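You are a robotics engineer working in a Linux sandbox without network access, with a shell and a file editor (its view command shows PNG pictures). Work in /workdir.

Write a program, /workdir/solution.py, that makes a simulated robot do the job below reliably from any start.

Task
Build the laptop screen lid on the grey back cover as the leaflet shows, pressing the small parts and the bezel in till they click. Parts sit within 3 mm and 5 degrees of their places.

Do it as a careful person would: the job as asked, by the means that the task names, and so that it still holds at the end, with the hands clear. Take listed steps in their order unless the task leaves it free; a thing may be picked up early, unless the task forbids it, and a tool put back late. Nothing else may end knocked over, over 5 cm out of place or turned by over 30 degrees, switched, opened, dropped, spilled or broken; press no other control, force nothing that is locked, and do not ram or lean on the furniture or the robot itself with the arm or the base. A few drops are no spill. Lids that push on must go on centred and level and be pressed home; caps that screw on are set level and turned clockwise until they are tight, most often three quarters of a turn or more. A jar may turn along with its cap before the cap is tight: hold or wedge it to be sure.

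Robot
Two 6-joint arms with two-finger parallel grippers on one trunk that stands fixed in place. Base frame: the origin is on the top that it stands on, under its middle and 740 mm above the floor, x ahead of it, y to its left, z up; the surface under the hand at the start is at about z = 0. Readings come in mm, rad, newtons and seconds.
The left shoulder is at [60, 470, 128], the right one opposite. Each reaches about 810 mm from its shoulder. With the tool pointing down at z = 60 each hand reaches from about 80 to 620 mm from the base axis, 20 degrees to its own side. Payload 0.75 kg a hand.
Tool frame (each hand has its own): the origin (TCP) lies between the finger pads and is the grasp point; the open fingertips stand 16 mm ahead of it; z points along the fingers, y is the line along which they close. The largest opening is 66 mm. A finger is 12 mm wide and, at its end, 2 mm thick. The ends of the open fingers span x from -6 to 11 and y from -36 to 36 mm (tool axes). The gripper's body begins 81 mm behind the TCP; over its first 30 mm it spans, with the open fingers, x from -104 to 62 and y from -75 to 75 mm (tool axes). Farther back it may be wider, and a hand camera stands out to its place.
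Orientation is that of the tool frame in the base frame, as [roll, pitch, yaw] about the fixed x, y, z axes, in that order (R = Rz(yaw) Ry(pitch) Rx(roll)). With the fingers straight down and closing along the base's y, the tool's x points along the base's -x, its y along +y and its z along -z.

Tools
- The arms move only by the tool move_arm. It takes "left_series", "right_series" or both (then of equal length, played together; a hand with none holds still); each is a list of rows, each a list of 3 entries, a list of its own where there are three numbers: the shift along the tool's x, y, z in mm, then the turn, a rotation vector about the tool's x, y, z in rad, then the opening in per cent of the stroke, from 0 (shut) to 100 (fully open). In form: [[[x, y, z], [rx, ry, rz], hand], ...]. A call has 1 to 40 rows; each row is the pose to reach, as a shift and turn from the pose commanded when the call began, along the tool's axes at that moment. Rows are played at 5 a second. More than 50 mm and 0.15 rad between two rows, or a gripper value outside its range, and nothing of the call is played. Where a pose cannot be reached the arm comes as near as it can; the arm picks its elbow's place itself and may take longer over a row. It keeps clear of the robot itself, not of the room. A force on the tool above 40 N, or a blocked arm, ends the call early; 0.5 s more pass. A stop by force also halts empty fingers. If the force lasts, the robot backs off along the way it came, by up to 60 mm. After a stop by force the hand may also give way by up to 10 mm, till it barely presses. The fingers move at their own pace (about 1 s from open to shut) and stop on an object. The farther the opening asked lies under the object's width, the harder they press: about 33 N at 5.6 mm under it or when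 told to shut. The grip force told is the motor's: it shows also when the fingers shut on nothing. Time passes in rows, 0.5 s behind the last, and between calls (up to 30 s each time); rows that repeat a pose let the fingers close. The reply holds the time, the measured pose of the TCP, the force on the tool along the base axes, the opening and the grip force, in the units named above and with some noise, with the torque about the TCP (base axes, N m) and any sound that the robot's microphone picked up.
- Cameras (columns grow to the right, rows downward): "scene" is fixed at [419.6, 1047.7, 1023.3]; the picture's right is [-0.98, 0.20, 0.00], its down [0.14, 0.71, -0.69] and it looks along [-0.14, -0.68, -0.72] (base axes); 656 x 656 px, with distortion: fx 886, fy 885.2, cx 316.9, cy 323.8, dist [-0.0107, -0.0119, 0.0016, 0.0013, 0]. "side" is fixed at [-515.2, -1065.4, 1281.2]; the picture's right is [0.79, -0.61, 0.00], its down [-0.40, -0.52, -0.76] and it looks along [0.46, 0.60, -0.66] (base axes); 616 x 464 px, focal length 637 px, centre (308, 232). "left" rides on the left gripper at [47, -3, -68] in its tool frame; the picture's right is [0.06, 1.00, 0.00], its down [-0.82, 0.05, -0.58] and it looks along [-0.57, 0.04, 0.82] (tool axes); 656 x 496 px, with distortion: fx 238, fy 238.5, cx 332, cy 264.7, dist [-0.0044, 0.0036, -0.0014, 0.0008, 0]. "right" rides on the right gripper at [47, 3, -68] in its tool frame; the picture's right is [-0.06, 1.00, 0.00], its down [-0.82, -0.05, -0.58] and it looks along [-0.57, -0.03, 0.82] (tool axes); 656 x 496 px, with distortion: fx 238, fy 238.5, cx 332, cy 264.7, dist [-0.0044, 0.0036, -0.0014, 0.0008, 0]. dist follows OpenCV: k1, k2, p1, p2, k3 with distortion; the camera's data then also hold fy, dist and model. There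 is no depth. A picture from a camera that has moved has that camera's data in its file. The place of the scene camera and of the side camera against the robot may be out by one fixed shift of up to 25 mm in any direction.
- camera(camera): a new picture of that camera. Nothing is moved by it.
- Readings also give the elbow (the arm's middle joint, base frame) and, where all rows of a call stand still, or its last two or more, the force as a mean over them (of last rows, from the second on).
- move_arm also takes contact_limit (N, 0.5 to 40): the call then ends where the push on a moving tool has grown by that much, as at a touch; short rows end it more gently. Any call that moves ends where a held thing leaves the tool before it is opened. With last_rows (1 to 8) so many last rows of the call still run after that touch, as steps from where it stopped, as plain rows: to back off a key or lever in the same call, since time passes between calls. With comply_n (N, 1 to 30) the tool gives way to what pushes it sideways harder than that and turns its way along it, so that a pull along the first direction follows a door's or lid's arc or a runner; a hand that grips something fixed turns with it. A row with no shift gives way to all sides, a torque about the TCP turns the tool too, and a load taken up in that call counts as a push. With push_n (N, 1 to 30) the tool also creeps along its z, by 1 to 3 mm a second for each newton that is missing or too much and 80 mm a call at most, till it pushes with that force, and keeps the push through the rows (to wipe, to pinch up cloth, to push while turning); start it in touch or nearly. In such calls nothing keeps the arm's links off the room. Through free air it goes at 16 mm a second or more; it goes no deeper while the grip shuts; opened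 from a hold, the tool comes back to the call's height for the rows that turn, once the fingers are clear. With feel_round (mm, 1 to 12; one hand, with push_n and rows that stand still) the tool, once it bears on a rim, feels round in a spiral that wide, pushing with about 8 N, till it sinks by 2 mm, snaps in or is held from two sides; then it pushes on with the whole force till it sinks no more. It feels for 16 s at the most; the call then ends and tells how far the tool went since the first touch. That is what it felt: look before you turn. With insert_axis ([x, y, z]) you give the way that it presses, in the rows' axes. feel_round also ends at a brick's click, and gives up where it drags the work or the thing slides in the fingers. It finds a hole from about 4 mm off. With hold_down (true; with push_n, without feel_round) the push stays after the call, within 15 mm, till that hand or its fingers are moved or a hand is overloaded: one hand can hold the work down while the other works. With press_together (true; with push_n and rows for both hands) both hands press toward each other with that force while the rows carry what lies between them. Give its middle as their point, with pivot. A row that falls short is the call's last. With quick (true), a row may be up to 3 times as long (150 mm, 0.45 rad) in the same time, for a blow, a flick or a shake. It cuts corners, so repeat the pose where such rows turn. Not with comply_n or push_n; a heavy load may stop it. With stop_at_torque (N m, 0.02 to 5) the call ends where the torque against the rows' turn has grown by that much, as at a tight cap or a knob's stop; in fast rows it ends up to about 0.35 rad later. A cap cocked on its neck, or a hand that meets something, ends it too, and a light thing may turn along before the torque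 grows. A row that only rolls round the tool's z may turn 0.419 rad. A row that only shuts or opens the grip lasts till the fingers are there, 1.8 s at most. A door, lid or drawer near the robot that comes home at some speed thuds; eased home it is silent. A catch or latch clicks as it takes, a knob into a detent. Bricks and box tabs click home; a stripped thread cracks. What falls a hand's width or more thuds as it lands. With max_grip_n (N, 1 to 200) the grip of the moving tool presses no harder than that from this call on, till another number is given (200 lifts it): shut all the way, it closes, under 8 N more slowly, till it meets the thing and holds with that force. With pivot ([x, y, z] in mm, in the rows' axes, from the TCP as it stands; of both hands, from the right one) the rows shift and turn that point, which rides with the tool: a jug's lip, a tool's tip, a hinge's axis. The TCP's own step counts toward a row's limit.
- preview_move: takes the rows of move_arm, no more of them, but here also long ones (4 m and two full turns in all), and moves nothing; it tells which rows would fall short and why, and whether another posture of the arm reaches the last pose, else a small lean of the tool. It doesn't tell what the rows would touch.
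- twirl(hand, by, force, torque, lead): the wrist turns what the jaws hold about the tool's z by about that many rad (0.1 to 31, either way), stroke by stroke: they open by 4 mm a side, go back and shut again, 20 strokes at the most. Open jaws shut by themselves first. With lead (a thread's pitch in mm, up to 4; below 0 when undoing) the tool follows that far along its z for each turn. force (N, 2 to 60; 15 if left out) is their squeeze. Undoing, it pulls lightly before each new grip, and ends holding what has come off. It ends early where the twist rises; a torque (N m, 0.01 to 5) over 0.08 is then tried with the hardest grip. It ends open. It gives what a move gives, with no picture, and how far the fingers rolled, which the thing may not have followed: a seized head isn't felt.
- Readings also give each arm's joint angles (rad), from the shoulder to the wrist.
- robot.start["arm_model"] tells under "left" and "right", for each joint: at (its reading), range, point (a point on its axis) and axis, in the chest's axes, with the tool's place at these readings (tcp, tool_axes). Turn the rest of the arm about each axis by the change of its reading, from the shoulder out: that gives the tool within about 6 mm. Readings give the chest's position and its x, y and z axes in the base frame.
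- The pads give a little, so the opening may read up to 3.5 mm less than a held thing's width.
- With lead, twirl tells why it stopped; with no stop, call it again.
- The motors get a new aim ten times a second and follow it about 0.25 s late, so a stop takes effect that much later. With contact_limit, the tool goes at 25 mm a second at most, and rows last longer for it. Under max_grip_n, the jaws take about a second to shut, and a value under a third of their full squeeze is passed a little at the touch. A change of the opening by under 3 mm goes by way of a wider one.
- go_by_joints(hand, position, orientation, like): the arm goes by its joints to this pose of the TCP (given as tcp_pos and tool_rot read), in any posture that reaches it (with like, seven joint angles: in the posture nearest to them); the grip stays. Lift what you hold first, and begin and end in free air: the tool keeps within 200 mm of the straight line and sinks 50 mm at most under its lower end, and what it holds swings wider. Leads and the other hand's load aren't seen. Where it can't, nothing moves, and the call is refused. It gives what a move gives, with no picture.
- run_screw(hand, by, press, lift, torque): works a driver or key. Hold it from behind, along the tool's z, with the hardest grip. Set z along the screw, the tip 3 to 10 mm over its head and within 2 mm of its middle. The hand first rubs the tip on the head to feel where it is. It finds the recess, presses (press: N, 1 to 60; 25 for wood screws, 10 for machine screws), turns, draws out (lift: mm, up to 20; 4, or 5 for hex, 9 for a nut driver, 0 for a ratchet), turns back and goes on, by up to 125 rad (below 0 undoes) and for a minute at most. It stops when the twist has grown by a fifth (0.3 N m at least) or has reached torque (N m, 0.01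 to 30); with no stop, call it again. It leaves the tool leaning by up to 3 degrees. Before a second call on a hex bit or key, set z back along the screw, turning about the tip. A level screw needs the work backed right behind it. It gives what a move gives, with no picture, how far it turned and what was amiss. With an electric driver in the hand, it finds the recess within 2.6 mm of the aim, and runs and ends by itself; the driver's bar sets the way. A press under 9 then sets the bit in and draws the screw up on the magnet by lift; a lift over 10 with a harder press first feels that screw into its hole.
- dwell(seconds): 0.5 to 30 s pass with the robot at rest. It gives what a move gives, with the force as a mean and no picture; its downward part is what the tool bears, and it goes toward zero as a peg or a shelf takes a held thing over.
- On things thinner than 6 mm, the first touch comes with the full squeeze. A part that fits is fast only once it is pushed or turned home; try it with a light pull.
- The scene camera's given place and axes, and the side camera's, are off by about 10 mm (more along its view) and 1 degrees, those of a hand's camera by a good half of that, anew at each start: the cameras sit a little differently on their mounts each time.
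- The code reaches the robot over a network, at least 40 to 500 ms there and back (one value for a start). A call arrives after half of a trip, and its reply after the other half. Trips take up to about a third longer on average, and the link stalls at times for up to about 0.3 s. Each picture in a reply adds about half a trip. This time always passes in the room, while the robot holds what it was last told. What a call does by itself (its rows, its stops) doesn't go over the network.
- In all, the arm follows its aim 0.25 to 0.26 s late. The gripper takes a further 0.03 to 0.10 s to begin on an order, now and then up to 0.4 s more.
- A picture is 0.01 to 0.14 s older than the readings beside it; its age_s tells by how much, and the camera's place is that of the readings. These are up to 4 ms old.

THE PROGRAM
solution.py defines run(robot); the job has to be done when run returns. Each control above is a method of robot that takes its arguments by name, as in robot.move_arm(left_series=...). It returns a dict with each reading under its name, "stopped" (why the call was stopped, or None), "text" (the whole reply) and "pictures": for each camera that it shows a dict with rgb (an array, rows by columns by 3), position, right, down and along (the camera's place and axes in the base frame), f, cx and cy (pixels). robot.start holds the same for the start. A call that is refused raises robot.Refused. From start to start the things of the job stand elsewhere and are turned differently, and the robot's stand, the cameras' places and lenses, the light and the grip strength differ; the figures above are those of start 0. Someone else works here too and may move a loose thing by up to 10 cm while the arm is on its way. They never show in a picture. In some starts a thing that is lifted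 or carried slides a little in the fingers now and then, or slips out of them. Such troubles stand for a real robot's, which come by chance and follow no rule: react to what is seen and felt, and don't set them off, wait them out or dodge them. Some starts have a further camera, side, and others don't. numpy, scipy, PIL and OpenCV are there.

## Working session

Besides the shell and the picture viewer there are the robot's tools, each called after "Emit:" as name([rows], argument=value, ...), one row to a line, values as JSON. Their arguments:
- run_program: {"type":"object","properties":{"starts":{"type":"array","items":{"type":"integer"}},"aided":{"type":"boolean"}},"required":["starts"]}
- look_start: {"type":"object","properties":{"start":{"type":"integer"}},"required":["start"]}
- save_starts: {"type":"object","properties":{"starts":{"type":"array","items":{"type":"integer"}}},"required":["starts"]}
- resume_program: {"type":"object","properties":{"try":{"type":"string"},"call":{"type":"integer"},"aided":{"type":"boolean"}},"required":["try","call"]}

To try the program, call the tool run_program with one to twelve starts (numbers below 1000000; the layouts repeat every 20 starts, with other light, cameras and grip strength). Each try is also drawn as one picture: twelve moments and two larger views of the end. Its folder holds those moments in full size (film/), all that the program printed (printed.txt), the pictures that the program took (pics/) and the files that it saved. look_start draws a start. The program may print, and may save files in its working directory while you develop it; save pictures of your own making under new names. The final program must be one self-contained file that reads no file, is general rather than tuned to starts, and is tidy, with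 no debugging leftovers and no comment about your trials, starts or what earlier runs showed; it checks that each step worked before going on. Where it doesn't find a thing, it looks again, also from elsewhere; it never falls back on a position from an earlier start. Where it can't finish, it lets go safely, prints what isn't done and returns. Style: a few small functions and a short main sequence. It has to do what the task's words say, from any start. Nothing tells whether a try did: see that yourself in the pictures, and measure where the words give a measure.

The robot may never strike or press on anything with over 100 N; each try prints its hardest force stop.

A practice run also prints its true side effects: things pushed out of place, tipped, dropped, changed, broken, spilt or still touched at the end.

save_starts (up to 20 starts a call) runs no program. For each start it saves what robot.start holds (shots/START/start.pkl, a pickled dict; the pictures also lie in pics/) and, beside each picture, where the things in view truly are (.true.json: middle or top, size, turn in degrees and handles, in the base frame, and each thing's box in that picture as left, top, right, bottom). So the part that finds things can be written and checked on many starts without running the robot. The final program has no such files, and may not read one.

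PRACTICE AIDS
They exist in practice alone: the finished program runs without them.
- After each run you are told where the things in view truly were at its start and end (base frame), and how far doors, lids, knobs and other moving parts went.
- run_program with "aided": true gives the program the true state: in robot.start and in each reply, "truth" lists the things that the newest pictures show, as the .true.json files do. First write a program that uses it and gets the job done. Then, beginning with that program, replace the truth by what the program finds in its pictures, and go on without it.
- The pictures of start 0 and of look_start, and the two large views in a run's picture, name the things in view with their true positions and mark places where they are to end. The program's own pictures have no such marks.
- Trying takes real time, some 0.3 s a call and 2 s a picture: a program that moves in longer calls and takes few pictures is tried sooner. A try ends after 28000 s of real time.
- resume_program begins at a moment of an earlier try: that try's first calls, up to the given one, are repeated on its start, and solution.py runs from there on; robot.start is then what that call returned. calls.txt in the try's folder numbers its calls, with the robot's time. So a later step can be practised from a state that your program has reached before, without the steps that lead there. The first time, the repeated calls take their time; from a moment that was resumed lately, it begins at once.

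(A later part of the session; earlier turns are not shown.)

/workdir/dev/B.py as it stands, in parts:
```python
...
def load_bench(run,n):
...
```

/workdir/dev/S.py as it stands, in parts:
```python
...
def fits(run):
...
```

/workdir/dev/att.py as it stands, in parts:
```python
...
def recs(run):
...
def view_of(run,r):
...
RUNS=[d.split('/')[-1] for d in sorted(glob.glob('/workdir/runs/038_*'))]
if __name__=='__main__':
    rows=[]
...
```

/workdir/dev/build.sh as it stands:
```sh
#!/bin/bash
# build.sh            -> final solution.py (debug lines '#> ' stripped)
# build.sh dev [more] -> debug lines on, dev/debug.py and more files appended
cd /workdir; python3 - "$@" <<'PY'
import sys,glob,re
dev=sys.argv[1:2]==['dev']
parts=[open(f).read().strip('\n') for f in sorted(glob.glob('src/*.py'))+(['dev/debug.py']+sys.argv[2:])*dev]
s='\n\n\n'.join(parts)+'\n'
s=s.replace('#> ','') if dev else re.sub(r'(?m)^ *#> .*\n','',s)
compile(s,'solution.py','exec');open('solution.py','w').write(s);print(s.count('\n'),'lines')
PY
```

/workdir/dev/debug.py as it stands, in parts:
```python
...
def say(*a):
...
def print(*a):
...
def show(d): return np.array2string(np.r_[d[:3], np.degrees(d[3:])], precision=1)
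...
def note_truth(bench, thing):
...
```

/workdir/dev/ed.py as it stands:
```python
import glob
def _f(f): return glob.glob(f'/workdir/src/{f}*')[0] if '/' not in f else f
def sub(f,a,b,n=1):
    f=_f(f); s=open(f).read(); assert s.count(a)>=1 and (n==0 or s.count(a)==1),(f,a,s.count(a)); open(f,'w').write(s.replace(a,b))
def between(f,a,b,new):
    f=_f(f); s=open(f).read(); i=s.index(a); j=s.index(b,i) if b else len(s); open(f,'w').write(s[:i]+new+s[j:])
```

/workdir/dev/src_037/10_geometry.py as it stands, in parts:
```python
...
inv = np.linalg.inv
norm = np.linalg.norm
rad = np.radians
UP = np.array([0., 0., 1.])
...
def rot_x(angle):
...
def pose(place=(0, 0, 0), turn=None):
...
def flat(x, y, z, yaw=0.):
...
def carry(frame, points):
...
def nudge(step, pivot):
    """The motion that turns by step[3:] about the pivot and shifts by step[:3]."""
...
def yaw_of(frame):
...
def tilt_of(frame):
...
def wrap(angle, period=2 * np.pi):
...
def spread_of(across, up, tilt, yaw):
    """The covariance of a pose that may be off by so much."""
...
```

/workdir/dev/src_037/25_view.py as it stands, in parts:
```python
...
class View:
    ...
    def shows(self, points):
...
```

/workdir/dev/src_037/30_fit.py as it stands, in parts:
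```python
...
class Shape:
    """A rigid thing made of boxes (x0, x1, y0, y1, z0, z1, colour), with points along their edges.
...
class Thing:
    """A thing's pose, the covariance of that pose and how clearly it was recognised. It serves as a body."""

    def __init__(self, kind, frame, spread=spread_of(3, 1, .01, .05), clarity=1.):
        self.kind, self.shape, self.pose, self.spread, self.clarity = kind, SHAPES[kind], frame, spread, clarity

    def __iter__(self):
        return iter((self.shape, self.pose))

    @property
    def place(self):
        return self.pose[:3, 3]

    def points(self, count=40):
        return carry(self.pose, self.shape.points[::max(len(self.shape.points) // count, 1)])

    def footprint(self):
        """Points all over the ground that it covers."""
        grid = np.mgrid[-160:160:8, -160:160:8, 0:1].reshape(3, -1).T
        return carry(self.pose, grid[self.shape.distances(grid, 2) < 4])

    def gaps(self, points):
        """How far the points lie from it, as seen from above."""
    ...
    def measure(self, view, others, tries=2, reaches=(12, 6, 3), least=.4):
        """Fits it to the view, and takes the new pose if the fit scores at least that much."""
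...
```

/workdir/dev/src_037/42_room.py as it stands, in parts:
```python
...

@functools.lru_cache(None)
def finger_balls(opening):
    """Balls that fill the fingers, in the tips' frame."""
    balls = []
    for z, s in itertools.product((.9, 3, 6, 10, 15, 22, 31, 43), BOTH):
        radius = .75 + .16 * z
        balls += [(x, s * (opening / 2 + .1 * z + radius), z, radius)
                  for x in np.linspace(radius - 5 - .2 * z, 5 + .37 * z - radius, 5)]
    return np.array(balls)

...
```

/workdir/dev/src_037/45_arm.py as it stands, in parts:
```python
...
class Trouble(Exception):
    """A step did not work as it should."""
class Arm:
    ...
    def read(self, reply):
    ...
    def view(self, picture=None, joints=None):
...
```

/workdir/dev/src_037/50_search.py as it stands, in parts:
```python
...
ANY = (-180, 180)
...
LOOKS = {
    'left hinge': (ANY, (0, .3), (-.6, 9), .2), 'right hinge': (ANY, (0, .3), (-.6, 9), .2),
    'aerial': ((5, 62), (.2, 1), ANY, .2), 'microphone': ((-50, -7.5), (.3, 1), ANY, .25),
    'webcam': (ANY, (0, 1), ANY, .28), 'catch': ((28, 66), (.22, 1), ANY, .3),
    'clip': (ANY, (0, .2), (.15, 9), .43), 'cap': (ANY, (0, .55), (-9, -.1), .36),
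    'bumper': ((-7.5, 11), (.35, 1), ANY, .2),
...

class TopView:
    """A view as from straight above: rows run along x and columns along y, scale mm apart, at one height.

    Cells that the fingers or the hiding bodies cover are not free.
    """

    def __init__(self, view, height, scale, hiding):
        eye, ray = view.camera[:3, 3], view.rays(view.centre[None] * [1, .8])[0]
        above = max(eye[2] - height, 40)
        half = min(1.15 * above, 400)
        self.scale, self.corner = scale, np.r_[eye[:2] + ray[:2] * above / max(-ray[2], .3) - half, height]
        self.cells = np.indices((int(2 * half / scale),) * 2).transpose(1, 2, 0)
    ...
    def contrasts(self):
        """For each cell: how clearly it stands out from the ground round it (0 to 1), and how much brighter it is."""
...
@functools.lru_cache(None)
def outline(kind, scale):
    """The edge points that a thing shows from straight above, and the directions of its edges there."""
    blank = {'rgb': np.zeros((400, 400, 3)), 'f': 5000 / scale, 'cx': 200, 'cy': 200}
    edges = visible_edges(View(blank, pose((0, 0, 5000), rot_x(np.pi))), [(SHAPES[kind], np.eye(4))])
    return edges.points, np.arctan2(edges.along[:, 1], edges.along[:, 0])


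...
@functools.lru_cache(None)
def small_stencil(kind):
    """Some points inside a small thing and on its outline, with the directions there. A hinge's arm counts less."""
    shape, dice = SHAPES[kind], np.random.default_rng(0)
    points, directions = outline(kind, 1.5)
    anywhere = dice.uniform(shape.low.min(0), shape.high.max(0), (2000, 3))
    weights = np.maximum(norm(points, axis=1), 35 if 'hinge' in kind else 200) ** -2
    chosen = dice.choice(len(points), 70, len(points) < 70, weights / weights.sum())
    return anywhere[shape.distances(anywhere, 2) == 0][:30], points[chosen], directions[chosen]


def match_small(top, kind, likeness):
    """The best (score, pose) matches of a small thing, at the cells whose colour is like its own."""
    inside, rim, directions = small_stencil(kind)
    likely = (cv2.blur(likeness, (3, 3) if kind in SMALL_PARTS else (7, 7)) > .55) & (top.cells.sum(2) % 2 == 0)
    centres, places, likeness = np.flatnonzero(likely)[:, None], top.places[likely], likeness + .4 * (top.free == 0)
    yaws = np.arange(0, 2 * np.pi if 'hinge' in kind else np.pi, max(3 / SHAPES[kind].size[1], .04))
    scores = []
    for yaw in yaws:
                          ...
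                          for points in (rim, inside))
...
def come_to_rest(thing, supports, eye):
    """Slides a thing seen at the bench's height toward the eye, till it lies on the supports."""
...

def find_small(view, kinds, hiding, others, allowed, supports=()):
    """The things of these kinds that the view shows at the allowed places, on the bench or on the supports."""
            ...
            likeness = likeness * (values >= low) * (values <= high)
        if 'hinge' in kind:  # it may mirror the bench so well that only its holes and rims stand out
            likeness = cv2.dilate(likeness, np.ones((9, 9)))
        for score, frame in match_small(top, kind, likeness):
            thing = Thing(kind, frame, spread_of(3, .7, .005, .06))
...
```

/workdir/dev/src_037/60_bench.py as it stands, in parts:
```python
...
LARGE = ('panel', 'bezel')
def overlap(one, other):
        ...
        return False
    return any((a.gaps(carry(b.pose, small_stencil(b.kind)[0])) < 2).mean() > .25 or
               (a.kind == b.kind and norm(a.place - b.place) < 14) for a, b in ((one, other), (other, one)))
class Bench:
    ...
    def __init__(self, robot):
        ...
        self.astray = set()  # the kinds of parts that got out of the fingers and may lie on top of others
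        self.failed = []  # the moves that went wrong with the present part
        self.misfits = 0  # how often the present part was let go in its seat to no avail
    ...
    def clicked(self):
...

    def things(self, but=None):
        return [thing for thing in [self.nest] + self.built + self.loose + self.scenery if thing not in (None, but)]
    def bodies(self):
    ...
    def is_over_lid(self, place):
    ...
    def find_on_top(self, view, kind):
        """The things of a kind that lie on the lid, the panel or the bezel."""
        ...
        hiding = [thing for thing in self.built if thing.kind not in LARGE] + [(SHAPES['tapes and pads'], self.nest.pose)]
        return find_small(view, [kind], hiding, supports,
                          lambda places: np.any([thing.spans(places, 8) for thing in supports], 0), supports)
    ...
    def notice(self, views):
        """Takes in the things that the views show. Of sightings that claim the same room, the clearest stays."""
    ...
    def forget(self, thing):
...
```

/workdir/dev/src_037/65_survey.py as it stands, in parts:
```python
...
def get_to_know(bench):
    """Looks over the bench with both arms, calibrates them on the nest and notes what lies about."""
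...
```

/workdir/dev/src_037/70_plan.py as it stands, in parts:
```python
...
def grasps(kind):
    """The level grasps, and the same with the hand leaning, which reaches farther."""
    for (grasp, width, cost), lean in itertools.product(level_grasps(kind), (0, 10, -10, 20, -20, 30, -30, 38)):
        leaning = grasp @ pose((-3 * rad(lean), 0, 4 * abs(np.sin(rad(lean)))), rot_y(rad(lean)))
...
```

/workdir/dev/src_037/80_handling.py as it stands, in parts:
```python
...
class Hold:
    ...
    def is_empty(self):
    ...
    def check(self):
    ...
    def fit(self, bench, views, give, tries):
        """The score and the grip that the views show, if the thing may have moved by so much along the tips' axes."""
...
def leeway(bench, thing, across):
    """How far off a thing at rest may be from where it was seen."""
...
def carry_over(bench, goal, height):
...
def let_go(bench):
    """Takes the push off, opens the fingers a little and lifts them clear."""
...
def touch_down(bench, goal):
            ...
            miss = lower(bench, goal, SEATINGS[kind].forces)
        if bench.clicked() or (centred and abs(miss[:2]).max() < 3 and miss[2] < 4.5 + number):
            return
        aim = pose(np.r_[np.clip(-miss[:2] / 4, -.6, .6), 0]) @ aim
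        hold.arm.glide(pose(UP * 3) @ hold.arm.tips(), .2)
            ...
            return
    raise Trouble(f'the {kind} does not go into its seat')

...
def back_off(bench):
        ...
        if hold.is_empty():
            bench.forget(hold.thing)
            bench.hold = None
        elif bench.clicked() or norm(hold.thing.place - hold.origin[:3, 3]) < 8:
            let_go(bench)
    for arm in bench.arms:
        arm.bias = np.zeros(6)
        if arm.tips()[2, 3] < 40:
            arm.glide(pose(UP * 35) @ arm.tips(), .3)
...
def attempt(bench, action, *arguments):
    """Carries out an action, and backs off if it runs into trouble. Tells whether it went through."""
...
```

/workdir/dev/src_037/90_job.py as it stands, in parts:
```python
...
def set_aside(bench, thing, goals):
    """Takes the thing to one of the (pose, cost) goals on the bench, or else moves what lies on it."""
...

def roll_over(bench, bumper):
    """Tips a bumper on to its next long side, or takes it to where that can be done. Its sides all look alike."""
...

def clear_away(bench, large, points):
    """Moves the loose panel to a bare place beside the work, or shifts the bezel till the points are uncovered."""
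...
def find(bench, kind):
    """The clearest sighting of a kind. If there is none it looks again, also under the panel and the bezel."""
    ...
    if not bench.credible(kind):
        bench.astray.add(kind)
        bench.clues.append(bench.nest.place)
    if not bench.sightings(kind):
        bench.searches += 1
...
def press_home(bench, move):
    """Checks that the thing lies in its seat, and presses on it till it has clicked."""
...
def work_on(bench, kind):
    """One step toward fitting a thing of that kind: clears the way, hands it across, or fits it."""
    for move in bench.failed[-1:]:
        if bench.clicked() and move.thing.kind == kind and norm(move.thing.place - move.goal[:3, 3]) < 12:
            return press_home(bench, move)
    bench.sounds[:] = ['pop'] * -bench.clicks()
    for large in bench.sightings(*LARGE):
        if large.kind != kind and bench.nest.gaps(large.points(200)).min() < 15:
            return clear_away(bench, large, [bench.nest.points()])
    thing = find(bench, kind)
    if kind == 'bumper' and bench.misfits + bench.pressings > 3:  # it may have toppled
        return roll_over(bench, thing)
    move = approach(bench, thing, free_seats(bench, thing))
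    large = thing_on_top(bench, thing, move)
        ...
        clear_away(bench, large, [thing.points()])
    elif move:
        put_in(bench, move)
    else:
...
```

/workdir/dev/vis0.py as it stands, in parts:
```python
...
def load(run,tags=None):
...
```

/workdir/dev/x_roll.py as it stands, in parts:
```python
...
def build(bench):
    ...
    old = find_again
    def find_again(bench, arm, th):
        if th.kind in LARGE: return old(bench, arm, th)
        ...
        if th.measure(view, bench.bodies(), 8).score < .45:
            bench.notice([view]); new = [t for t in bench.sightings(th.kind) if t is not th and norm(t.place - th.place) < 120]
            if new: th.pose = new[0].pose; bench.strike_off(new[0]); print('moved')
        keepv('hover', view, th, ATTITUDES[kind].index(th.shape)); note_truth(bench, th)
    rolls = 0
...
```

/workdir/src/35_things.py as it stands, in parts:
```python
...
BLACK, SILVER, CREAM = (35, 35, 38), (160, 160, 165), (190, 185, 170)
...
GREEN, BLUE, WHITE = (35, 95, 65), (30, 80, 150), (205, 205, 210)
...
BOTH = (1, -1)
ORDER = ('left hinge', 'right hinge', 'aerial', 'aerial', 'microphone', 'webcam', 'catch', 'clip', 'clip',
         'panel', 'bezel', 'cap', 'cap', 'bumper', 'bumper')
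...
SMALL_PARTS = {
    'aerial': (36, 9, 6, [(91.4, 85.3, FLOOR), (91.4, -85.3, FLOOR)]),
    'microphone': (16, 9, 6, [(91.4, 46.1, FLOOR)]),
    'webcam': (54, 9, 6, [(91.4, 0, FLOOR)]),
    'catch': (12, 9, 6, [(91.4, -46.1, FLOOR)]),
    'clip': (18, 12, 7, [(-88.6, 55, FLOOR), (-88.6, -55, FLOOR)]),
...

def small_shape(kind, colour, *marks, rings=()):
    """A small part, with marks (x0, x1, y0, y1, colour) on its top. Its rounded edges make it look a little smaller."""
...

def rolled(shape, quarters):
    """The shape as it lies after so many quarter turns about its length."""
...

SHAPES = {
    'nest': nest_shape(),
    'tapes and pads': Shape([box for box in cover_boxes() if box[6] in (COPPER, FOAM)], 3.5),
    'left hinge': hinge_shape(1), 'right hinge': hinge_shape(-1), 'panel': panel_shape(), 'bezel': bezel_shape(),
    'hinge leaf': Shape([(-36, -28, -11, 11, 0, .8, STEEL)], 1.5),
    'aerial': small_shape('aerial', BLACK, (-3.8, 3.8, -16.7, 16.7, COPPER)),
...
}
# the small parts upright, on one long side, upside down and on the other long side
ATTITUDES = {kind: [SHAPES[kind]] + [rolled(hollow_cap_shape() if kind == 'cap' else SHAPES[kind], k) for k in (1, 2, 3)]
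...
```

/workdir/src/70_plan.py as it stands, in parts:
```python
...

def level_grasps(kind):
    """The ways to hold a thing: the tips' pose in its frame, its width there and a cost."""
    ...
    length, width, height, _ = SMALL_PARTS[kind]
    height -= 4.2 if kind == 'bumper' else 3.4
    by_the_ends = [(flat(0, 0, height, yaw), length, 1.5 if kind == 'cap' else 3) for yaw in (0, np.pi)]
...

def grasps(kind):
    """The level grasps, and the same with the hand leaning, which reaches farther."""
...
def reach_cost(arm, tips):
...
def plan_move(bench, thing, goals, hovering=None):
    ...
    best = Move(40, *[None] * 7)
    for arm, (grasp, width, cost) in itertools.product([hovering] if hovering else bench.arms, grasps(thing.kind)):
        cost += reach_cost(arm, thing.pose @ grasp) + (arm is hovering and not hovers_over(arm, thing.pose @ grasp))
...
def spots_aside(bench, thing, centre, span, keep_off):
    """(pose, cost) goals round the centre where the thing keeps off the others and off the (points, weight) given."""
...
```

View /workdir/view/v.png

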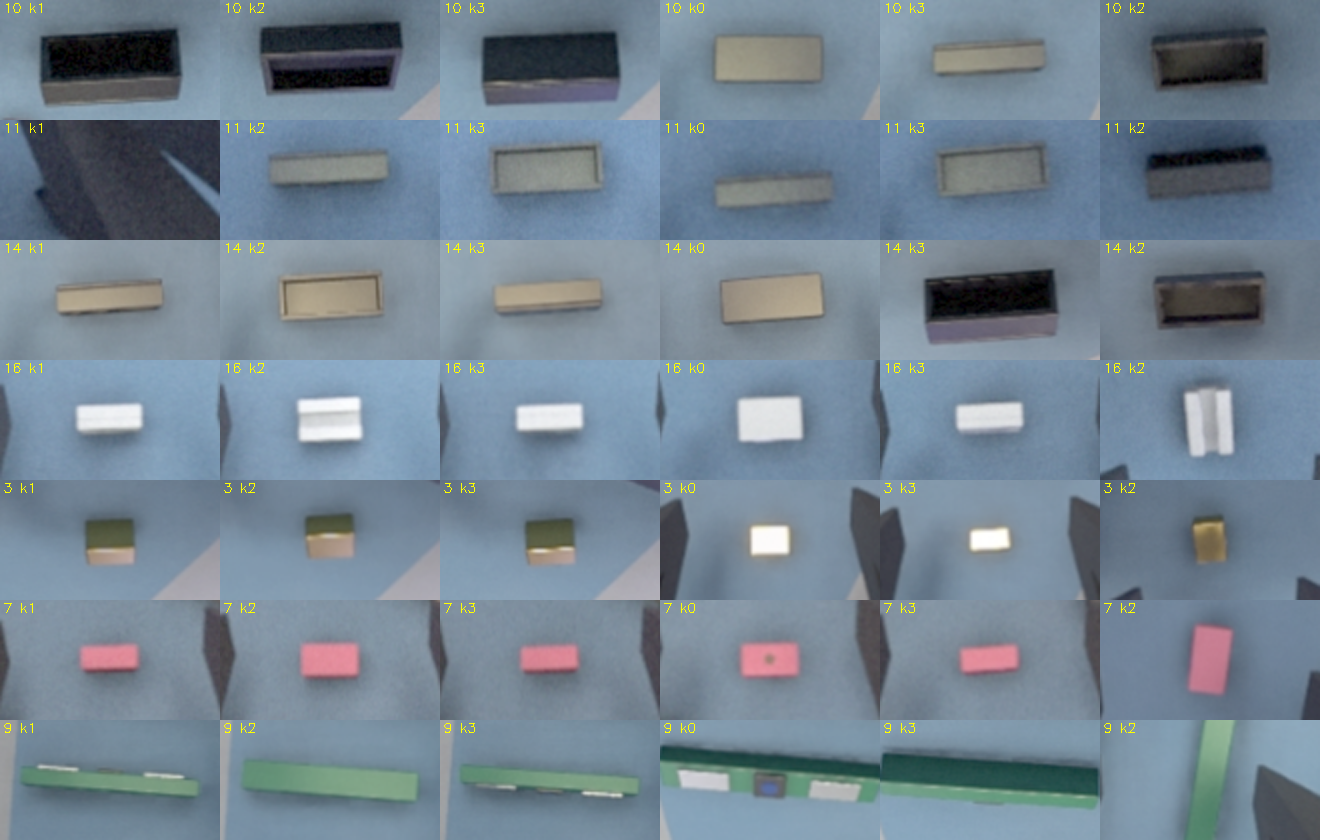

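```bash
cd /workdir && python3 - <<'E'
import sys;sys.path.insert(0,'dev')
from ed import *
between('35',"def small_shape","def rolled",'''def small_shape(kind, colour, *marks, rings=(), hollows=()):
    """A small part, with marks (x0, x1, y0, y1, colour) on its top and hollows (x0, x1, y0, y1) in its underside.

    Its rounded edges make it look a little smaller.
    """
    length, width, height = np.subtract(SMALL_PARTS[kind][:3], (.4, .4, .2))
    return Shape([(-width / 2, width / 2, -length / 2, length / 2, .2, height, colour)]
                 + [(*mark[:4], height, height + .05, mark[4]) for mark in marks]
                 + [(*hollow, .15, .2, np.multiply(colour, .9)) for hollow in hollows], rings=rings)


''')
between('35',"# the small parts upright",None,'''HOLLOW = {'cap': small_shape('cap', BLACK, hollows=[(-5, 5, -13.4, 13.4)]),
          'clip': small_shape('clip', WHITE, hollows=[(-2.3, 2.3, -8.7, 8.7)])}
# the shapes of a small part upright, on one long side, upside down and on the other long side
ATTITUDES = {kind: [SHAPES[kind]] + [rolled({**SHAPES, **HOLLOW}[kind], quarters) for quarters in (1, 2, 3)]
             for kind in SMALL_PARTS}
''')
E
cat > dev/att2.py <<'E'
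from att import *
from multiprocessing import Pool
def ev(kind,P,v,others):
    out=[]
    for shape in ATTITUDES[kind]:
        t=Thing(kind,P,spread_of(3,.7,.004,.05));t.shape=shape;f=t.measure(v,others,6,least=1);out.append((f.score,f.support))
    return out
def job(a):
    run,i=a;r=recs(run)[i];v=view_of(run,r);others=[Thing(k,T) for k,T in r['others']]+[(SHAPES['mat'],r['nest'])]
    T=inv(r['nest'])@r['pose'];tr=min(r['truth'],key=lambda t:norm(np.subtract(t['centre'][:2],r['cover'][:2,3])-T[:2,3]),default=dict(tilt=-1))
    t=Thing(r['kind'],r['pose'],spread_of(4,.2,.004,.05));s0=t.measure(v,others,6).score
    return run,r['kind'],r['k'],tr['tilt'],round(np.degrees(tilt_of(v.camera@pose((0,0,0),rot_x(np.pi))))),s0,ev(r['kind'],t.pose,v,others)
if __name__=='__main__':
    J=[]
    for run in RUNS:
        L=recs(run);H=[i for i,r in enumerate(L) if r['label']=='hover'];J+=[(run,i) for n,i in enumerate(H) if n<2 or L[H[n-2]]['k']!=L[i]['k']]
    R=Pool(8).map(job,J);pickle.dump(R,open('att2.pkl','wb'))
    for run,kind,k,tilt,cam,s0,E in R:
        print(run[9:],kind[:4],k,tilt,f'c{cam} {s0:.2f}|',' '.join(f'{s:.2f}/{n:.0f}' for s,n in E).replace('0.','.'))
E
cd dev && time python3 att2.py; nproc
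```

```text
1 cap 0 0 c73 0.77| .89/60 .56/72 .70/92 .65/44
1 cap 1 180 c35 0.68| .66/36 .51/57 .68/75 .54/28
1 cap 1 179 c35 0.79| .79/45 .68/80 .84/96 .60/32
10 cap 0 0 c34 0.94| .94/56 .39/48 .41/49 .68/39
10 cap 0 0 c73 0.84| .87/63 .49/69 .59/84 .44/32
10 cap 1 90 c73 0.54| .60/43 .45/65 .34/45 .90/65
10 cap 1 90 c4 0.50| .51/33 .69/74 .36/44 .65/33
10 cap 2 180 c73 0.62| .63/45 .49/72 .75/104 .51/38
10 cap 3 90 c73 0.52| .59/41 .43/60 .28/36 .91/64
10 cap 3 90 c4 0.43| .44/29 .71/76 .48/58 .73/37
10 cap 0 0 c4 0.70| .70/46 .50/31 .64/78 .62/67
10 cap 2 180 c35 0.70| .70/42 .62/76 .77/93 .51/29
11 cap 0 0 c3 0.75| .75/44 .55/64 .43/52 .37/20
11 cap 1 0 c4 0.53| .91/3 .93/3 .91/3 .77/4
11 cap 1 0 c4 0.63| .62/43 .54/53 .53/68 .44/28
11 cap 2 90 c4 0.40| .40/27 .59/67 .35/44 .57/30
11 cap 3 166 c4 0.62| .60/40 .57/64 .71/90 .40/21
11 cap 0 90 c3 0.29| .29/20 .29/18 .39/50 .38/43
11 cap 2 90 c35 0.37| .40/25 .75/97 .47/59 .79/47
14 cap 0 0 c3 0.69| .69/43 .62/63 .66/77 .50/24
14 cap 1 90 c3 0.46| .46/24 .78/79 .51/53 .76/36
14 cap 2 180 c3 0.67| .56/34 .55/57 .79/91 .49/23
14 cap 3 90 c3 0.42| .42/22 .77/79 .45/48 .75/36
14 cap 0 0 c3 0.68| .69/42 .39/18 .65/75 .56/57
14 cap 2 166 c35 0.65| .65/36 .64/74 .67/76 .66/36
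16 clip 0 0 c72 0.68| .68/30 .46/40 .47/40 .48/22
16 clip 1 90 c4 0.59| .59/23 .60/32 .38/27 .59/17
16 clip 2 180 c4 0.87| .87/34 .63/37 .85/60 .75/22
16 clip 3 90 c4 0.50| .50/20 .61/32 .45/32 .58/17
16 clip 0 0 c4 0.90| .90/36 .54/16 .55/39 .72/42
16 clip 2 166 c34 0.59| .60/22 .48/21 .72/51 .65/47
3 catc 0 0 c3 0.81| .80/19 .61/13 .80/19 .61/13
3 catc 1 90 c73 0.52| .54/14 .85/24 .54/14 .85/24
3 catc 2 180 c73 0.84| .85/23 .76/21 .85/23 .76/21
3 catc 3 90 c73 0.49| .52/14 .83/23 .52/14 .83/23
3 catc 0 0 c3 0.87| .88/21 .66/14 .88/21 .66/14
3 catc 2 180 c35 0.87| .87/25 .60/16 .87/25 .60/16
5 clip 0 0 c35 0.78| .78/27 .60/25 .48/34 .61/38
5 clip 0 0 c35 0.76| .76/27 .58/24 .48/34 .64/40
7 micr 0 0 c5 0.89| .89/34 .74/22 .90/29 .74/22
7 micr 0 0 c3 0.83| .83/31 .54/13 .83/27 .54/13
7 micr 1 90 c4 0.43| .43/14 .55/14 .51/14 .55/14
7 micr 2 180 c3 0.70| .71/27 .50/13 .83/27 .50/13
7 micr 3 90 c3 0.43| .44/15 .58/15 .48/13 .58/15
7 micr 0 0 c4 0.84| .84/32 .54/14 .83/27 .54/14
7 micr 2 180 c15 0.78| .78/31 .59/17 .93/31 .59/17
8 aeri 0 0 c35 0.67| .68/77 .54/42 .68/39 .68/84
8 aeri 0 0 c34 0.61| .62/72 .70/90 .37/22 .68/86
9 webc 0 0 c4 0.66| .66/107 .44/36 .57/52 .56/71
9 webc 1 90 c3 0.51| .51/83 .68/55 .41/38 .64/83
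9 webc 2 180 c3 0.39| .39/66 .33/27 .72/66 .45/59
9 webc 3 90 c4 0.39| .40/67 .64/53 .47/44 .58/72
9 webc 0 0 c73 0.70| .70/126 .53/97 .54/52 .43/42
9 webc 2 180 c15 0.36| .36/61 .36/46 .48/45 .39/40
2
real	0m37.208s
user	1m12.178s
sys	0m0.415s
```

```bash
cd /workdir && python3 - <<'E'
import sys;sys.path.insert(0,'dev')
from ed import *
import shutil
shutil.copy('dev/src_037/35_things.py','src/35_things.py')
sub('35',"SHAPES = {\n",'''def toppled_shapes(shape):
    """What a small part looks like on a long side, and upside down."""
    (width, length, height), colour = shape.size, shape.colours[0]
    return [Shape([(-across / 2, across / 2, -length / 2, length / 2, .2, up + .2, colour)])
            for across, up in ((height, width), (width, height))]


SHAPES = {
''')
open('src/35_things.py','a').write('''# a small part's shapes, by the number of quarter turns that bring it upright
ATTITUDES = {kind: [SHAPES[kind]] + toppled_shapes(SHAPES[kind]) for kind in SMALL_PARTS}
''')
E
cat > dev/att3.py <<'E'
from att import *
for run in RUNS:
    out=collections.defaultdict(list)
    for r in recs(run):
        if r['label']!='above': continue
        v=view_of(run,r);O=[Thing(k,T) for k,T in r['others']];large=[t for t in O if t.kind in LARGE];hid=[t for t in O if t.kind in LARGE+('nest','leaflet')]
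        L=find_small(v,[r['kind']],hid,large,lambda p:np.ones(len(p)),**KW) if (KW:=eval(sys.argv[1] if sys.argv[1:] else '{}')) is not None else 0
        hit=[t.clarity for t in L if norm(t.place-r['pose'][:3,3])<12]
        out[r['k']].append(f"{max(hit,default=0):.1f}"+(f"+{len(L)-len(hit)}" if len(L)>len(hit) else '')+('' if v.shows(r['pose'][None,:3,3])[0] else 'h'))
    print(run[9:],r['kind'],' | '.join(f"k{k}: "+' '.join(x) for k,x in sorted(out.items())))
E
cd dev && python3 att3.py; python3 att2.py | tr '\n' ';'; cd ..; python3 - <<'E'
import glob,re,collections
c=collections.Counter();L=[]
for f in sorted(glob.glob('runs/02[458]_*/out.txt')+glob.glob('runs/03[46]_*/out.txt')):
    t=open(f).read()
    for seg in t.split('=====')[1:]:
        if not seg.startswith(' cap'): continue
        seg=seg.split('SITS')[0];n=seg.count('TOUCH');z=re.findall(r'press \d+ \[\s*\S+\s+\S+\s+(\S+)',seg)
        c[n,'snap' in seg or 'click' in seg]+=1
        if z and (n>1 or float(z[-1])>2.5): L.append((f[5:-8],n,z[-1],'snap' in seg))
print();print(c,L)
E
```

```text
1 cap k1: 0.0+2 1.8+1 0.0+1
10 cap k0: 1.4 | k1: 0.0 0.0+1 0.0 | k2: 1.6 1.6+1 1.7 1.3 | k3: 0.0 0.0+1 0.0 0.0
11 cap k0: 0.0 | k1: 0.0+1 0.0 0.0+1 | k2: 0.0 0.0 0.0 0.0 | k3: 1.4 1.7 1.9 1.4
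14 cap k0: 1.2 | k1: 0.0 0.0 0.0 | k2: 1.4 1.6 1.8 1.4 | k3: 0.0 0.0 0.0 0.0
16 clip k0: 1.9 | k1: 0.0 0.0 0.0 | k2: 1.7 1.7 1.9 1.8 | k3: 0.0 0.0 0.0 0.0
3 catch k0: 2.7 | k1: 1.6 1.3 1.5 | k2: 2.5 2.2 2.4 2.6 | k3: 1.7 1.5 1.5 1.6
5 clip 
7 microphone k0: 2.3 | k1: 1.4 1.3 1.3 | k2: 2.0 2.0 2.0 1.5 | k3: 1.6 1.3 1.5 1.5
8 aerial 
9 webcam k0: 1.6+1 | k1: 0.0 0.0 0.0 | k2: 1.1+1 0.0 0.0 1.0 | k3: 0.0 0.0 0.0 0.0
1 cap 0 0 c73 0.77| .89/60 .64/44 .89/60;1 cap 1 180 c35 0.68| .66/36 .54/28 .66/36;1 cap 1 179 c35 0.79| .79/45 .60/33 .79/45;10 cap 0 0 c34 0.94| .94/56 .68/39 .94/56;10 cap 0 0 c73 0.84| .87/63 .44/33 .87/63;10 cap 1 90 c73 0.54| .60/43 .90/65 .60/43;10 cap 1 90 c4 0.50| .51/33 .65/33 .51/33;10 cap 2 180 c73 0.62| .63/45 .51/38 .63/45;10 cap 3 90 c73 0.52| .59/41 .91/64 .59/41;10 cap 3 90 c4 0.43| .44/29 .73/37 .44/29;10 cap 0 0 c4 0.70| .70/46 .49/30 .70/46;10 cap 2 180 c35 0.70| .70/42 .51/29 .70/42;11 cap 0 0 c3 0.75| .75/44 .37/20 .75/44;11 cap 1 0 c4 0.53| .91/3 .93/3 .91/3;11 cap 1 0 c4 0.63| .62/43 .44/29 .62/43;11 cap 2 90 c4 0.40| .40/27 .58/31 .40/27;11 cap 3 166 c4 0.62| .60/40 .40/21 .60/40;11 cap 0 90 c3 0.29| .29/20 .30/19 .29/20;11 cap 2 90 c35 0.37| .40/25 .78/47 .40/25;14 cap 0 0 c3 0.69| .69/43 .50/24 .69/43;14 cap 1 90 c3 0.46| .46/24 .76/36 .46/24;14 cap 2 180 c3 0.67| .56/34 .48/23 .56/34;14 cap 3 90 c3 0.42| .42/22 .75/36 .42/22;14 cap 0 0 c3 0.68| .69/42 .39/19 .69/42;14 cap 2 166 c35 0.65| .65/36 .66/35 .65/36;16 clip 0 0 c72 0.68| .68/30 .48/22 .68/30;16 clip 1 90 c4 0.59| .59/23 .58/17 .59/23;16 clip 2 180 c4 0.87| .87/34 .75/22 .87/34;16 clip 3 90 c4 0.50| .50/20 .58/17 .50/20;16 clip 0 0 c4 0.90| .90/36 .54/16 .90/36;16 clip 2 166 c34 0.59| .60/22 .48/21 .60/22;3 catc 0 0 c3 0.81| .80/19 .61/13 .80/19;3 catc 1 90 c73 0.52| .54/14 .85/24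 .54/14;3 catc 2 180 c73 0.84| .85/23 .76/21 .85/23;3 catc 3 90 c73 0.49| .52/14 .83/23 .52/14;3 catc 0 0 c3 0.87| .88/21 .66/14 .88/21;3 catc 2 180 c35 0.87| .87/25 .60/16 .87/25;5 clip 0 0 c35 0.78| .78/27 .51/16 .78/27;5 clip 0 0 c35 0.76| .76/27 .48/15 .76/27;7 micr 0 0 c5 0.89| .89/34 .74/22 .90/29;7 micr 0 0 c3 0.83| .83/31 .54/13 .83/27;7 micr 1 90 c4 0.43| .43/14 .55/14 .51/14;7 micr 2 180 c3 0.70| .71/27 .50/13 .83/27;7 micr 3 90 c3 0.43| .44/15 .58/15 .48/13;7 micr 0 0 c4 0.84| .84/32 .54/14 .83/27;7 micr 2 180 c15 0.78| .78/31 .59/17 .93/31;8 aeri 0 0 c35 0.67| .68/77 .53/41 .66/38;8 aeri 0 0 c34 0.61| .62/72 .57/46 .37/22;9 webc 0 0 c4 0.66| .66/107 .53/39 .57/52;9 webc 1 90 c3 0.51| .51/83 .66/48 .42/38;9 webc 2 180 c3 0.39| .39/66 .35/26 .71/66;9 webc 3 90 c4 0.39| .40/67 .61/45 .46/43;9 webc 0 0 c73 0.70| .70/126 .42/41 .52/50;9 webc 2 180 c15 0.36| .36/61 .42/39 .48/45;
Counter({(1, True): 103, (2, True): 13, (3, False): 1, (3, True): 1}) [('024_start100', 2, '0.', True), ('024_start101', 2, '-0.5', True), ('024_start103', 2, '-2.', True), ('024_start93', 3, '5.9', False), ('024_start93', 2, '-0.1', True), ('024_start96', 2, '-2.6', True), ('024_start99', 2, '-1.1', True), ('025_start107', 2, '-1.4', True), ('025_start111', 2, '-0.7', True), ('025_start115', 2, '1.7', True), ('028_start120', 2, '-0.1', True), ('028_start125', 2, '-1.1', True), ('028_start135', 2, '-1.6', True), ('034_start131', 2, '-0.2', True), ('036_start210', 3, '1.3', True)]
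```

```bash
cd /workdir && cp dev/src_037/*.py src/ && python3 - <<'E'
import sys;sys.path.insert(0,'dev')
from ed import *
# shapes
open('src/35_things.py','a').write('''

@functools.lru_cache(None)
def shape_of(kind, rolls):
    """A thing's shape. A small part that lies on a long side (rolls = 1) or upside down (2) shows as a plain block."""
    shape = SHAPES[kind]
    across, length, up = shape.size[::-1 if rolls == 1 else 1]
    return Shape([(-across / 2, across / 2, -length / 2, length / 2, .2, up + .2, shape.colours[0])]) if rolls else shape
''')
sub('30','''clarity=1.):
        self.kind, self.shape, self.pose, self.spread, self.clarity = kind, SHAPES[kind], frame, spread, clarity
''','''clarity=1., rolls=0):
        self.kind, self.pose, self.spread, self.clarity = kind, frame, spread, clarity
        self.rolls = rolls  # the quarter turns about its length that it lies from upright
''')
sub('30','''    @property
    def place(self):''','''    @property
    def shape(self):
        return shape_of(self.kind, self.rolls)

    @property
    def place(self):''')
# search
sub('50','def outline(kind, scale):','def outline(kind, scale, rolls=0):')
sub('50','[(SHAPES[kind], np.eye(4))])','[(shape_of(kind, rolls), np.eye(4))])')
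sub('50','def small_stencil(kind):','def small_stencil(kind, rolls):')
sub('50','shape, dice = SHAPES[kind], np','shape, dice = shape_of(kind, rolls), np')
sub('50','outline(kind, 1.5)','outline(kind, 1.5, rolls)')
sub('50','def match_small(top, kind, likeness):','def match_small(top, kind, rolls, likeness):')
sub('50','= small_stencil(kind)\n','= small_stencil(kind, rolls)\n')
between('50','def find_small(',None,'''def find_small(view, wanted, hiding, others, allowed, supports=()):
    """The things of the wanted (kind, rolls) that the view shows at the allowed places, on the bench or on the supports."""
    top = TopView(view, 5, 1.5, hiding)
    stands_out, brightness = top.contrasts()
    stands_out *= allowed(top.places.reshape(-1, 3)).reshape(stands_out.shape)
    hue, saturation, _ = cv2.split(cv2.cvtColor(top.rgb / 255, cv2.COLOR_RGB2HSV))
    found = []
    for kind, rolls in wanted:
        likeness, (*ranges, least) = stands_out, LOOKS['cap' if kind == 'aerial' and rolls else kind]  # black but for its top
        for values, (low, high) in zip((wrap(hue, 360), saturation, brightness), ranges):
            likeness = likeness * (values >= low) * (values <= high)
        for score, frame in match_small(top, kind, rolls, likeness):
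            thing = Thing(kind, frame, spread_of(3, .7, .005, .06), rolls=rolls)
            come_to_rest(thing, supports, view.camera[:3, 3])
            thing.clarity = score * thing.measure(view, others, 1, (6, 3), 0).score / least
            thing.rolls %= 2  # only a close look tells its top from its underside
            found += [thing] * bool(thing.clarity > 1)
    return found
''')
# bench
sub('60','small_stencil(b.kind)[0]','small_stencil(b.kind, b.rolls)[0]')
sub('60',"        self.failed = []  #","        self.fallen = set()  # the kinds of parts that may have toppled\n        self.failed = []  #")
sub('60','''    def things(self, but=None):''','''    def attitudes(self, *kinds):
        """The (kind, rolls) in which these kinds may show. A bumper looks alike on all its sides."""
        return [(kind, rolls) for kind in kinds for rolls in range(3)
                if not rolls or (kind in self.fallen and kind in SMALL_PARTS and kind != 'bumper')]

    def things(self, but=None):''')
sub('60','find_small(view, [kind], hiding','find_small(view, self.attitudes(kind), hiding')
sub('60','find_small(view, kinds, hiding','find_small(view, self.attitudes(*kinds), hiding')
# plan
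sub('70','def level_grasps(kind):','def level_grasps(kind, rolls):')
sub('70','''    height -= 4.2 if''','''    width = height if rolls == 1 else width
    height -= 4.2 if''')
sub('70','def grasps(kind):','def grasps(thing):')
sub('70','''    for (grasp, width, cost), lean in itertools.product(level_grasps(kind), (0, 10, -10, 20, -20, 30, -30, 38)):''',
'''    leans = [0, 10, -10, 20, -20, 30, -30, STEEPEST] + [-STEEPEST] * bool(thing.rolls)
    for (grasp, width, cost), lean in itertools.product(level_grasps(thing.kind, thing.rolls), leans):''')
sub('70','ROOMS =','STEEPEST = 38  # the degrees by which the hand may lean\nROOMS =')
sub('70','grasps(thing.kind)):','grasps(thing)):')
# handling
sub('80','def find_again(','''def tell_attitude(bench, view, thing):
    """Tells from a close view which way up a part on the bench lies, as far as that shows."""
    def merit(rolls):
        guess = Thing(thing.kind, thing.pose, leeway(bench, thing, 3), rolls=rolls)
        return guess.measure(view, others, 6).score + (.1 * (rolls == thing.rolls) if rolls else .06)

    others = [body for body in bench.bodies() if body is not thing]
    options = [rolls for _, rolls in bench.attitudes(thing.kind)]
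    if len(options) > 1 and not bench.is_over_lid(thing.place):
        #> say('ATTITUDE', thing.kind, thing.rolls, np.round([merit(rolls) for rolls in options], 2).tolist()); note_truth(bench, thing)
        thing.rolls = max(options, key=merit)


def find_again(''')
sub('80','''    bench.notice([view])
    recognised''','''    bench.notice([view])
    tell_attitude(bench, view, thing)
    recognised''')
sub('80','''        if bench.clicked() or (centred and abs(miss[:2]).max() < 3 and miss[2] < 4.5 + number):
            return
''','''        stays = kind != 'cap' or 'snap' in bench.sounds  # a loose cap would fall off its hinge
        if bench.clicked() or (stays and centred and abs(miss[:2]).max() < 3 and miss[2] < 4.5 + number):
            return
''')
sub('80','''    raise Trouble(f'the {kind} does not go into its seat')''','''    bench.pressings += 4
    raise Trouble(f'the {kind} does not go into its seat')''')
sub('80','''            bench.forget(hold.thing)
            bench.hold = None
        elif bench.clicked() or norm(hold.thing.place - hold.origin[:3, 3]) < 8:
            let_go(bench)
''','''            bench.forget(hold.thing)
            bench.fallen.add(hold.thing.kind)
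        if norm(hold.thing.place - hold.origin[:3, 3]) < 8 or (bench.clicked() and not hold.is_empty()):
            let_go(bench)
        elif hold.is_empty():
            bench.hold = None
''')
# job
between('90','def roll_over(','def clear_away(','''def roll_over(bench, part):
    """Tips a small part on to its next long side, or takes it to where that can be done."""
    width, _, height = part.shape.size
    middle = height / 2 * UP
    tipping = nudge(np.array([0, 0, (width - height) / 2 + 1, 0, rad(2 * STEEPEST), 0]), middle)
    spots = [spot for s in BOTH for spot in spots_aside(bench, part, bench.nest.place + [-100, s * 220, 0], 50, [])]
    spots = [(spot, cost) for spot, cost in spots if any(
        reach_cost(arm, spot @ tipping @ grasp) < 3 and reach_cost(arm, spot @ grasp) < 3
        for arm, (grasp, _, _) in itertools.product(bench.arms, grasps(part)))]
    tipped = [(spot @ tipping, cost) for spot, cost in spots if not bench.is_over_lid(part.place)]
    set_aside(bench, part, tipped + [(spot, cost + 15) for spot, cost in spots])
    if tilt_of(part.pose) > rad(45):
        part.pose, part.rolls = flat(*carry(part.pose, middle)[:2], 0, yaw_of(part.pose)), abs(part.rolls - 1)
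        bench.failed = []


def doubt_attitude(bench, part):
    """A small part that keeps failing in its seat may lie the wrong way up, though that does not show."""
    part.rolls = 1 if part.kind == 'bumper' else 2 * (part.kind in bench.fallen)
    bench.fallen.add(part.kind)
    bench.misfits = bench.pressings = 1


''')
sub('90','''        bench.astray.add(kind)
''','''        bench.astray.add(kind)
        bench.fallen.add(kind)
''')
sub('90','''            return press_home(bench, move)
''','''            return press_home(bench, move)
        if move.thing.kind in SMALL_PARTS and bench.misfits + bench.pressings > 3:
            doubt_attitude(bench, move.thing)
''')
sub('90','''    if kind == 'bumper' and bench.misfits + bench.pressings > 3:  # it may have toppled
        return roll_over(bench, thing)
''','')
sub('90','''    elif move:
        put_in''','''    elif thing.rolls:
        roll_over(bench, thing)
    elif move:
        put_in''')
sub('90','clears the way, hands it across, or fits it.','clears the way, rights it, hands it across, or fits it.')
E
grep -n "SHAPES\[" src/*.py | cut -c1-150; sed -n '/def relax/,/^$/p;/def grip/,/^$/p;/def glide/,/^$/p;/def play/,/^$/p' src/45_arm.py | cut -c1-170; grep -n "def yaw_of" -A3 src/10*; sed -i "s/find_small(v,\[r\['kind'\]\]/find_small(v,[(r['kind'],k) for k in range(3)]/" dev/att3.py; cd dev; python3 att3.py
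```

```text
src/35_things.py:106:    shape = SHAPES[kind]
src/50_search.py:125:    yaws = np.arange(0, 2 * np.pi if 'hinge' in kind else np.pi, max(3 / SHAPES[kind].size[1], .04))
src/60_bench.py:59:        return self.things() + [(SHAPES['mat'], self.nest.pose)]
src/60_bench.py:130:        hiding = [thing for thing in self.built if thing.kind not in LARGE] + [(SHAPES['tapes and pads'], self.nest.pose)]
    def play(self, aims):
        """Sends the joints' aims as rows, with more rows between those that lie too far apart."""
        poses = [self.commanded]
        for aim in aims:
            last, step = poses[-1], difference(tool_pose(self.shoulder, aim), poses[-1])
            count = int(max(norm(step[:3]) / 48, norm(step[3:]) / .145)) + 1
            poses += [nudge(step * (k + 1) / count, last[:3, 3]) @ last for k in range(count)]
        for first in range(1, len(poses), 40):
            hindrance = self.send(poses[first:first + 40])
            if hindrance:
                raise Trouble(f'the {self.side} arm was stopped: {hindrance}')

    def glide(self, goal, pace=.5):
        self.follow(self.line(self.tips(), goal), pace)

    def relax(self):
        self.play([self.aim(self.joints)] * 2)

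    def grip(self, opening):
        self.opening = float(np.clip(opening, 0, WIDEST))
        self.send([self.commanded] * 2)
56:def yaw_of(frame):
57-    return np.arctan2(frame[1, 0] - frame[0, 1], frame[0, 0] + frame[1, 1])
58-
59-
1 cap k1: 1.6+5 1.8+2 0.0+3
10 cap k0: 1.4 | k1: 1.4 1.4+3 1.9 | k2: 1.6 1.6+3 1.7 1.3 | k3: 1.0 1.6+3 1.3 0.0
11 cap k0: 1.1+1 | k1: 1.6+2 1.5 1.2+2 | k2: 1.1+1 1.4+1 0.0 1.1+1 | k3: 1.4+1 1.7+1 1.9 1.4+1
14 cap k0: 1.2 | k1: 1.0 1.3 1.1 | k2: 1.4 1.6 1.8 1.4 | k3: 1.1 1.2 1.5 1.1
16 clip k0: 1.9 | k1: 1.7 1.4 1.4 | k2: 1.7 1.7 1.9 1.8 | k3: 1.8 1.3 1.5 1.6
3 catch k0: 2.7 | k1: 2.4 1.8 1.9 | k2: 2.5 2.2 2.4 2.6 | k3: 2.5 1.9 2.0 2.4
5 clip 
7 microphone k0: 2.8 | k1: 2.2 2.3 2.5 | k2: 2.8 2.7 2.8 2.3 | k3: 2.4 2.3 2.5 2.4
8 aerial 
9 webcam k0: 1.9+6 | k1: 1.6+4 1.5 1.5 | k2: 1.9+5 1.6+1 1.8+1 1.8+4 | k3: 1.7+4 1.4+1 1.8+1 1.9+4
```

```bash
cd /workdir && python3 - <<'E'
import sys;sys.path.insert(0,'dev')
from ed import *
sub('50',"LOOKS['cap' if kind == 'aerial' and rolls else kind]  # black but for its top","(TOPPLED_LOOKS if rolls else LOOKS)[kind]")
sub('50',"        for score, frame in match_small(","""        if 'hinge' in kind:  # it may mirror the bench so well that only its holes and rims stand out
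            likeness = cv2.dilate(likeness, np.ones((9, 9)))
        for score, frame in match_small(""")
sub('50',"}\n\n\nclass TopView","}\nTOPPLED_LOOKS = {**LOOKS, 'aerial': LOOKS['cap'], 'webcam': ((95, 180), (.15, 1), ANY, .28)}\n\n\nclass TopView")
E
diff dev/src_037/50_search.py src/50_search.py | grep '^[<>]' | cut -c1-110 | tail -14
cat > dev/att4.py <<'E'
from B import *
from multiprocessing import Pool
def job(a):
    run,n=a;kind=ORDER[n];b=load_bench(run,n);b.fallen={kind}
    f=open(f'/workdir/runs/{run}/check.pkl','rb');C=[]
    while True:
        try: C.append(pickle.load(f)['call'])
        except EOFError: break
    E=[e for e in fits(run) if e['label']=='fix' and e['n']<=C[n] and (n<11 or e['n']>C[11]-12)][-1:]
    out=[]
    for e in E:
        v=view_of(run,e)
        for r in range(3):
            b.attitudes=lambda k:[(k,r)]
            out.append(max([t.clarity for t in b.find_on_top(v,kind) if b.is_over_lid(t.place)],default=0))
    return kind,out
runs=[f'036_start{s}' for s in (201,207,210,212,214,215,216,217,218,219)]
R=Pool(2).map(job,[(r,n) for n in (3,4,5,6,8,12) for r in runs])
for kind in dict(R):
    A=np.array([o for k,o in R if k==kind and o]);print(kind,' | '.join(' '.join(f'{x:.1f}' for x in c if x) for c in A.T))
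E
cd dev && time python3 att4.py; python3 att3.py | tail -1
```

```text
>     inside, rim, directions = small_stencil(kind, rolls)
< def find_small(view, kinds, hiding, others, allowed, supports=()):
<     """The things of these kinds that the view shows at the allowed places, on the bench or on the supports.
> def find_small(view, wanted, hiding, others, allowed, supports=()):
>     """The things of the wanted (kind, rolls) that the view shows at the allowed places, on the bench or on 
<     for kind in kinds:
<         likeness, (*ranges, least) = stands_out, LOOKS[kind]
>     for kind, rolls in wanted:
>         likeness, (*ranges, least) = stands_out, (TOPPLED_LOOKS if rolls else LOOKS)[kind]
<         for score, frame in match_small(top, kind, likeness):
<             thing = Thing(kind, frame, spread_of(3, .7, .005, .06))
>         for score, frame in match_small(top, kind, rolls, likeness):
>             thing = Thing(kind, frame, spread_of(3, .7, .005, .06), rolls=rolls)
>             thing.rolls %= 2  # only a close look tells its top from its underside
aerial  | 1.1 1.1 1.2 | 1.3 1.1 1.2
microphone  |  | 
webcam  |  | 
catch  |  | 
clip  | 1.1 | 
cap  |  | 
9 webcam k0: 1.6+1 | k1: 1.5 1.2 1.5 | k2: 1.9+1 1.6 1.8 1.8 | k3: 1.5 1.4 1.4 1.4
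real	0m15.753s
user	0m25.918s
sys	0m0.618s
```

```bash
cd /workdir && cat > dev/x_top.py <<'E'
def topple(bench, kind, how):
    thing = find(bench, kind); was = set(bench.fallen)
    global tell_attitude, put_down
    keep_tell, keep_put = tell_attitude, put_down
    tell_attitude = lambda *a: None
    if how == 'drop':
        def put_down(bench, goal):
            if tilt_of(goal) < .5: return keep_put(bench, goal)
            carry_over(bench, goal, 45); let_go(bench)
    n = 0
    for _ in range(7):
        thing.rolls = 2 - n
        attempt(bench, roll_over, thing)
        n += thing.rolls != 2 - n
        if thing not in bench.loose: thing, n = find(bench, kind), 0
        if n == (2 if how == 2 else 1): break
    tell_attitude, put_down = keep_tell, keep_put
    bench.forget(thing); bench.astray.add(kind); bench.fallen.add(kind)
    print('toppled', kind, how, n)
def build(bench):
    get_to_know(bench)
    for kind, how in KINDS.get(round(bench.arms[0].robot.start['left_tcp_pos'][0])):
        if kind == 'cap': fit(bench, 'left hinge'); fit(bench, 'right hinge')
        bench.sounds.clear(); bench.failed = []
        topple(bench, kind, how)
        for _ in range(ORDER.count(kind)):
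            say('=====', kind); fit(bench, kind); print('fitted', kind)
    bench.built += bench.built[-1:] * 15
KINDS = {341: [('cap', 1)], 340: [('catch', 2), ('microphone', 'drop')], 326: [('clip', 1)], 374: [('aerial', 1)], 411: [('webcam', 2), ('microphone', 1)], 313: [('cap', 2)], 279: [('cap', 'drop')], 304: [('clip', 2)], 344: [('aerial', 2)]}
E
./dev/build.sh dev dev/x_top.py
```

```text
2214 lines
```

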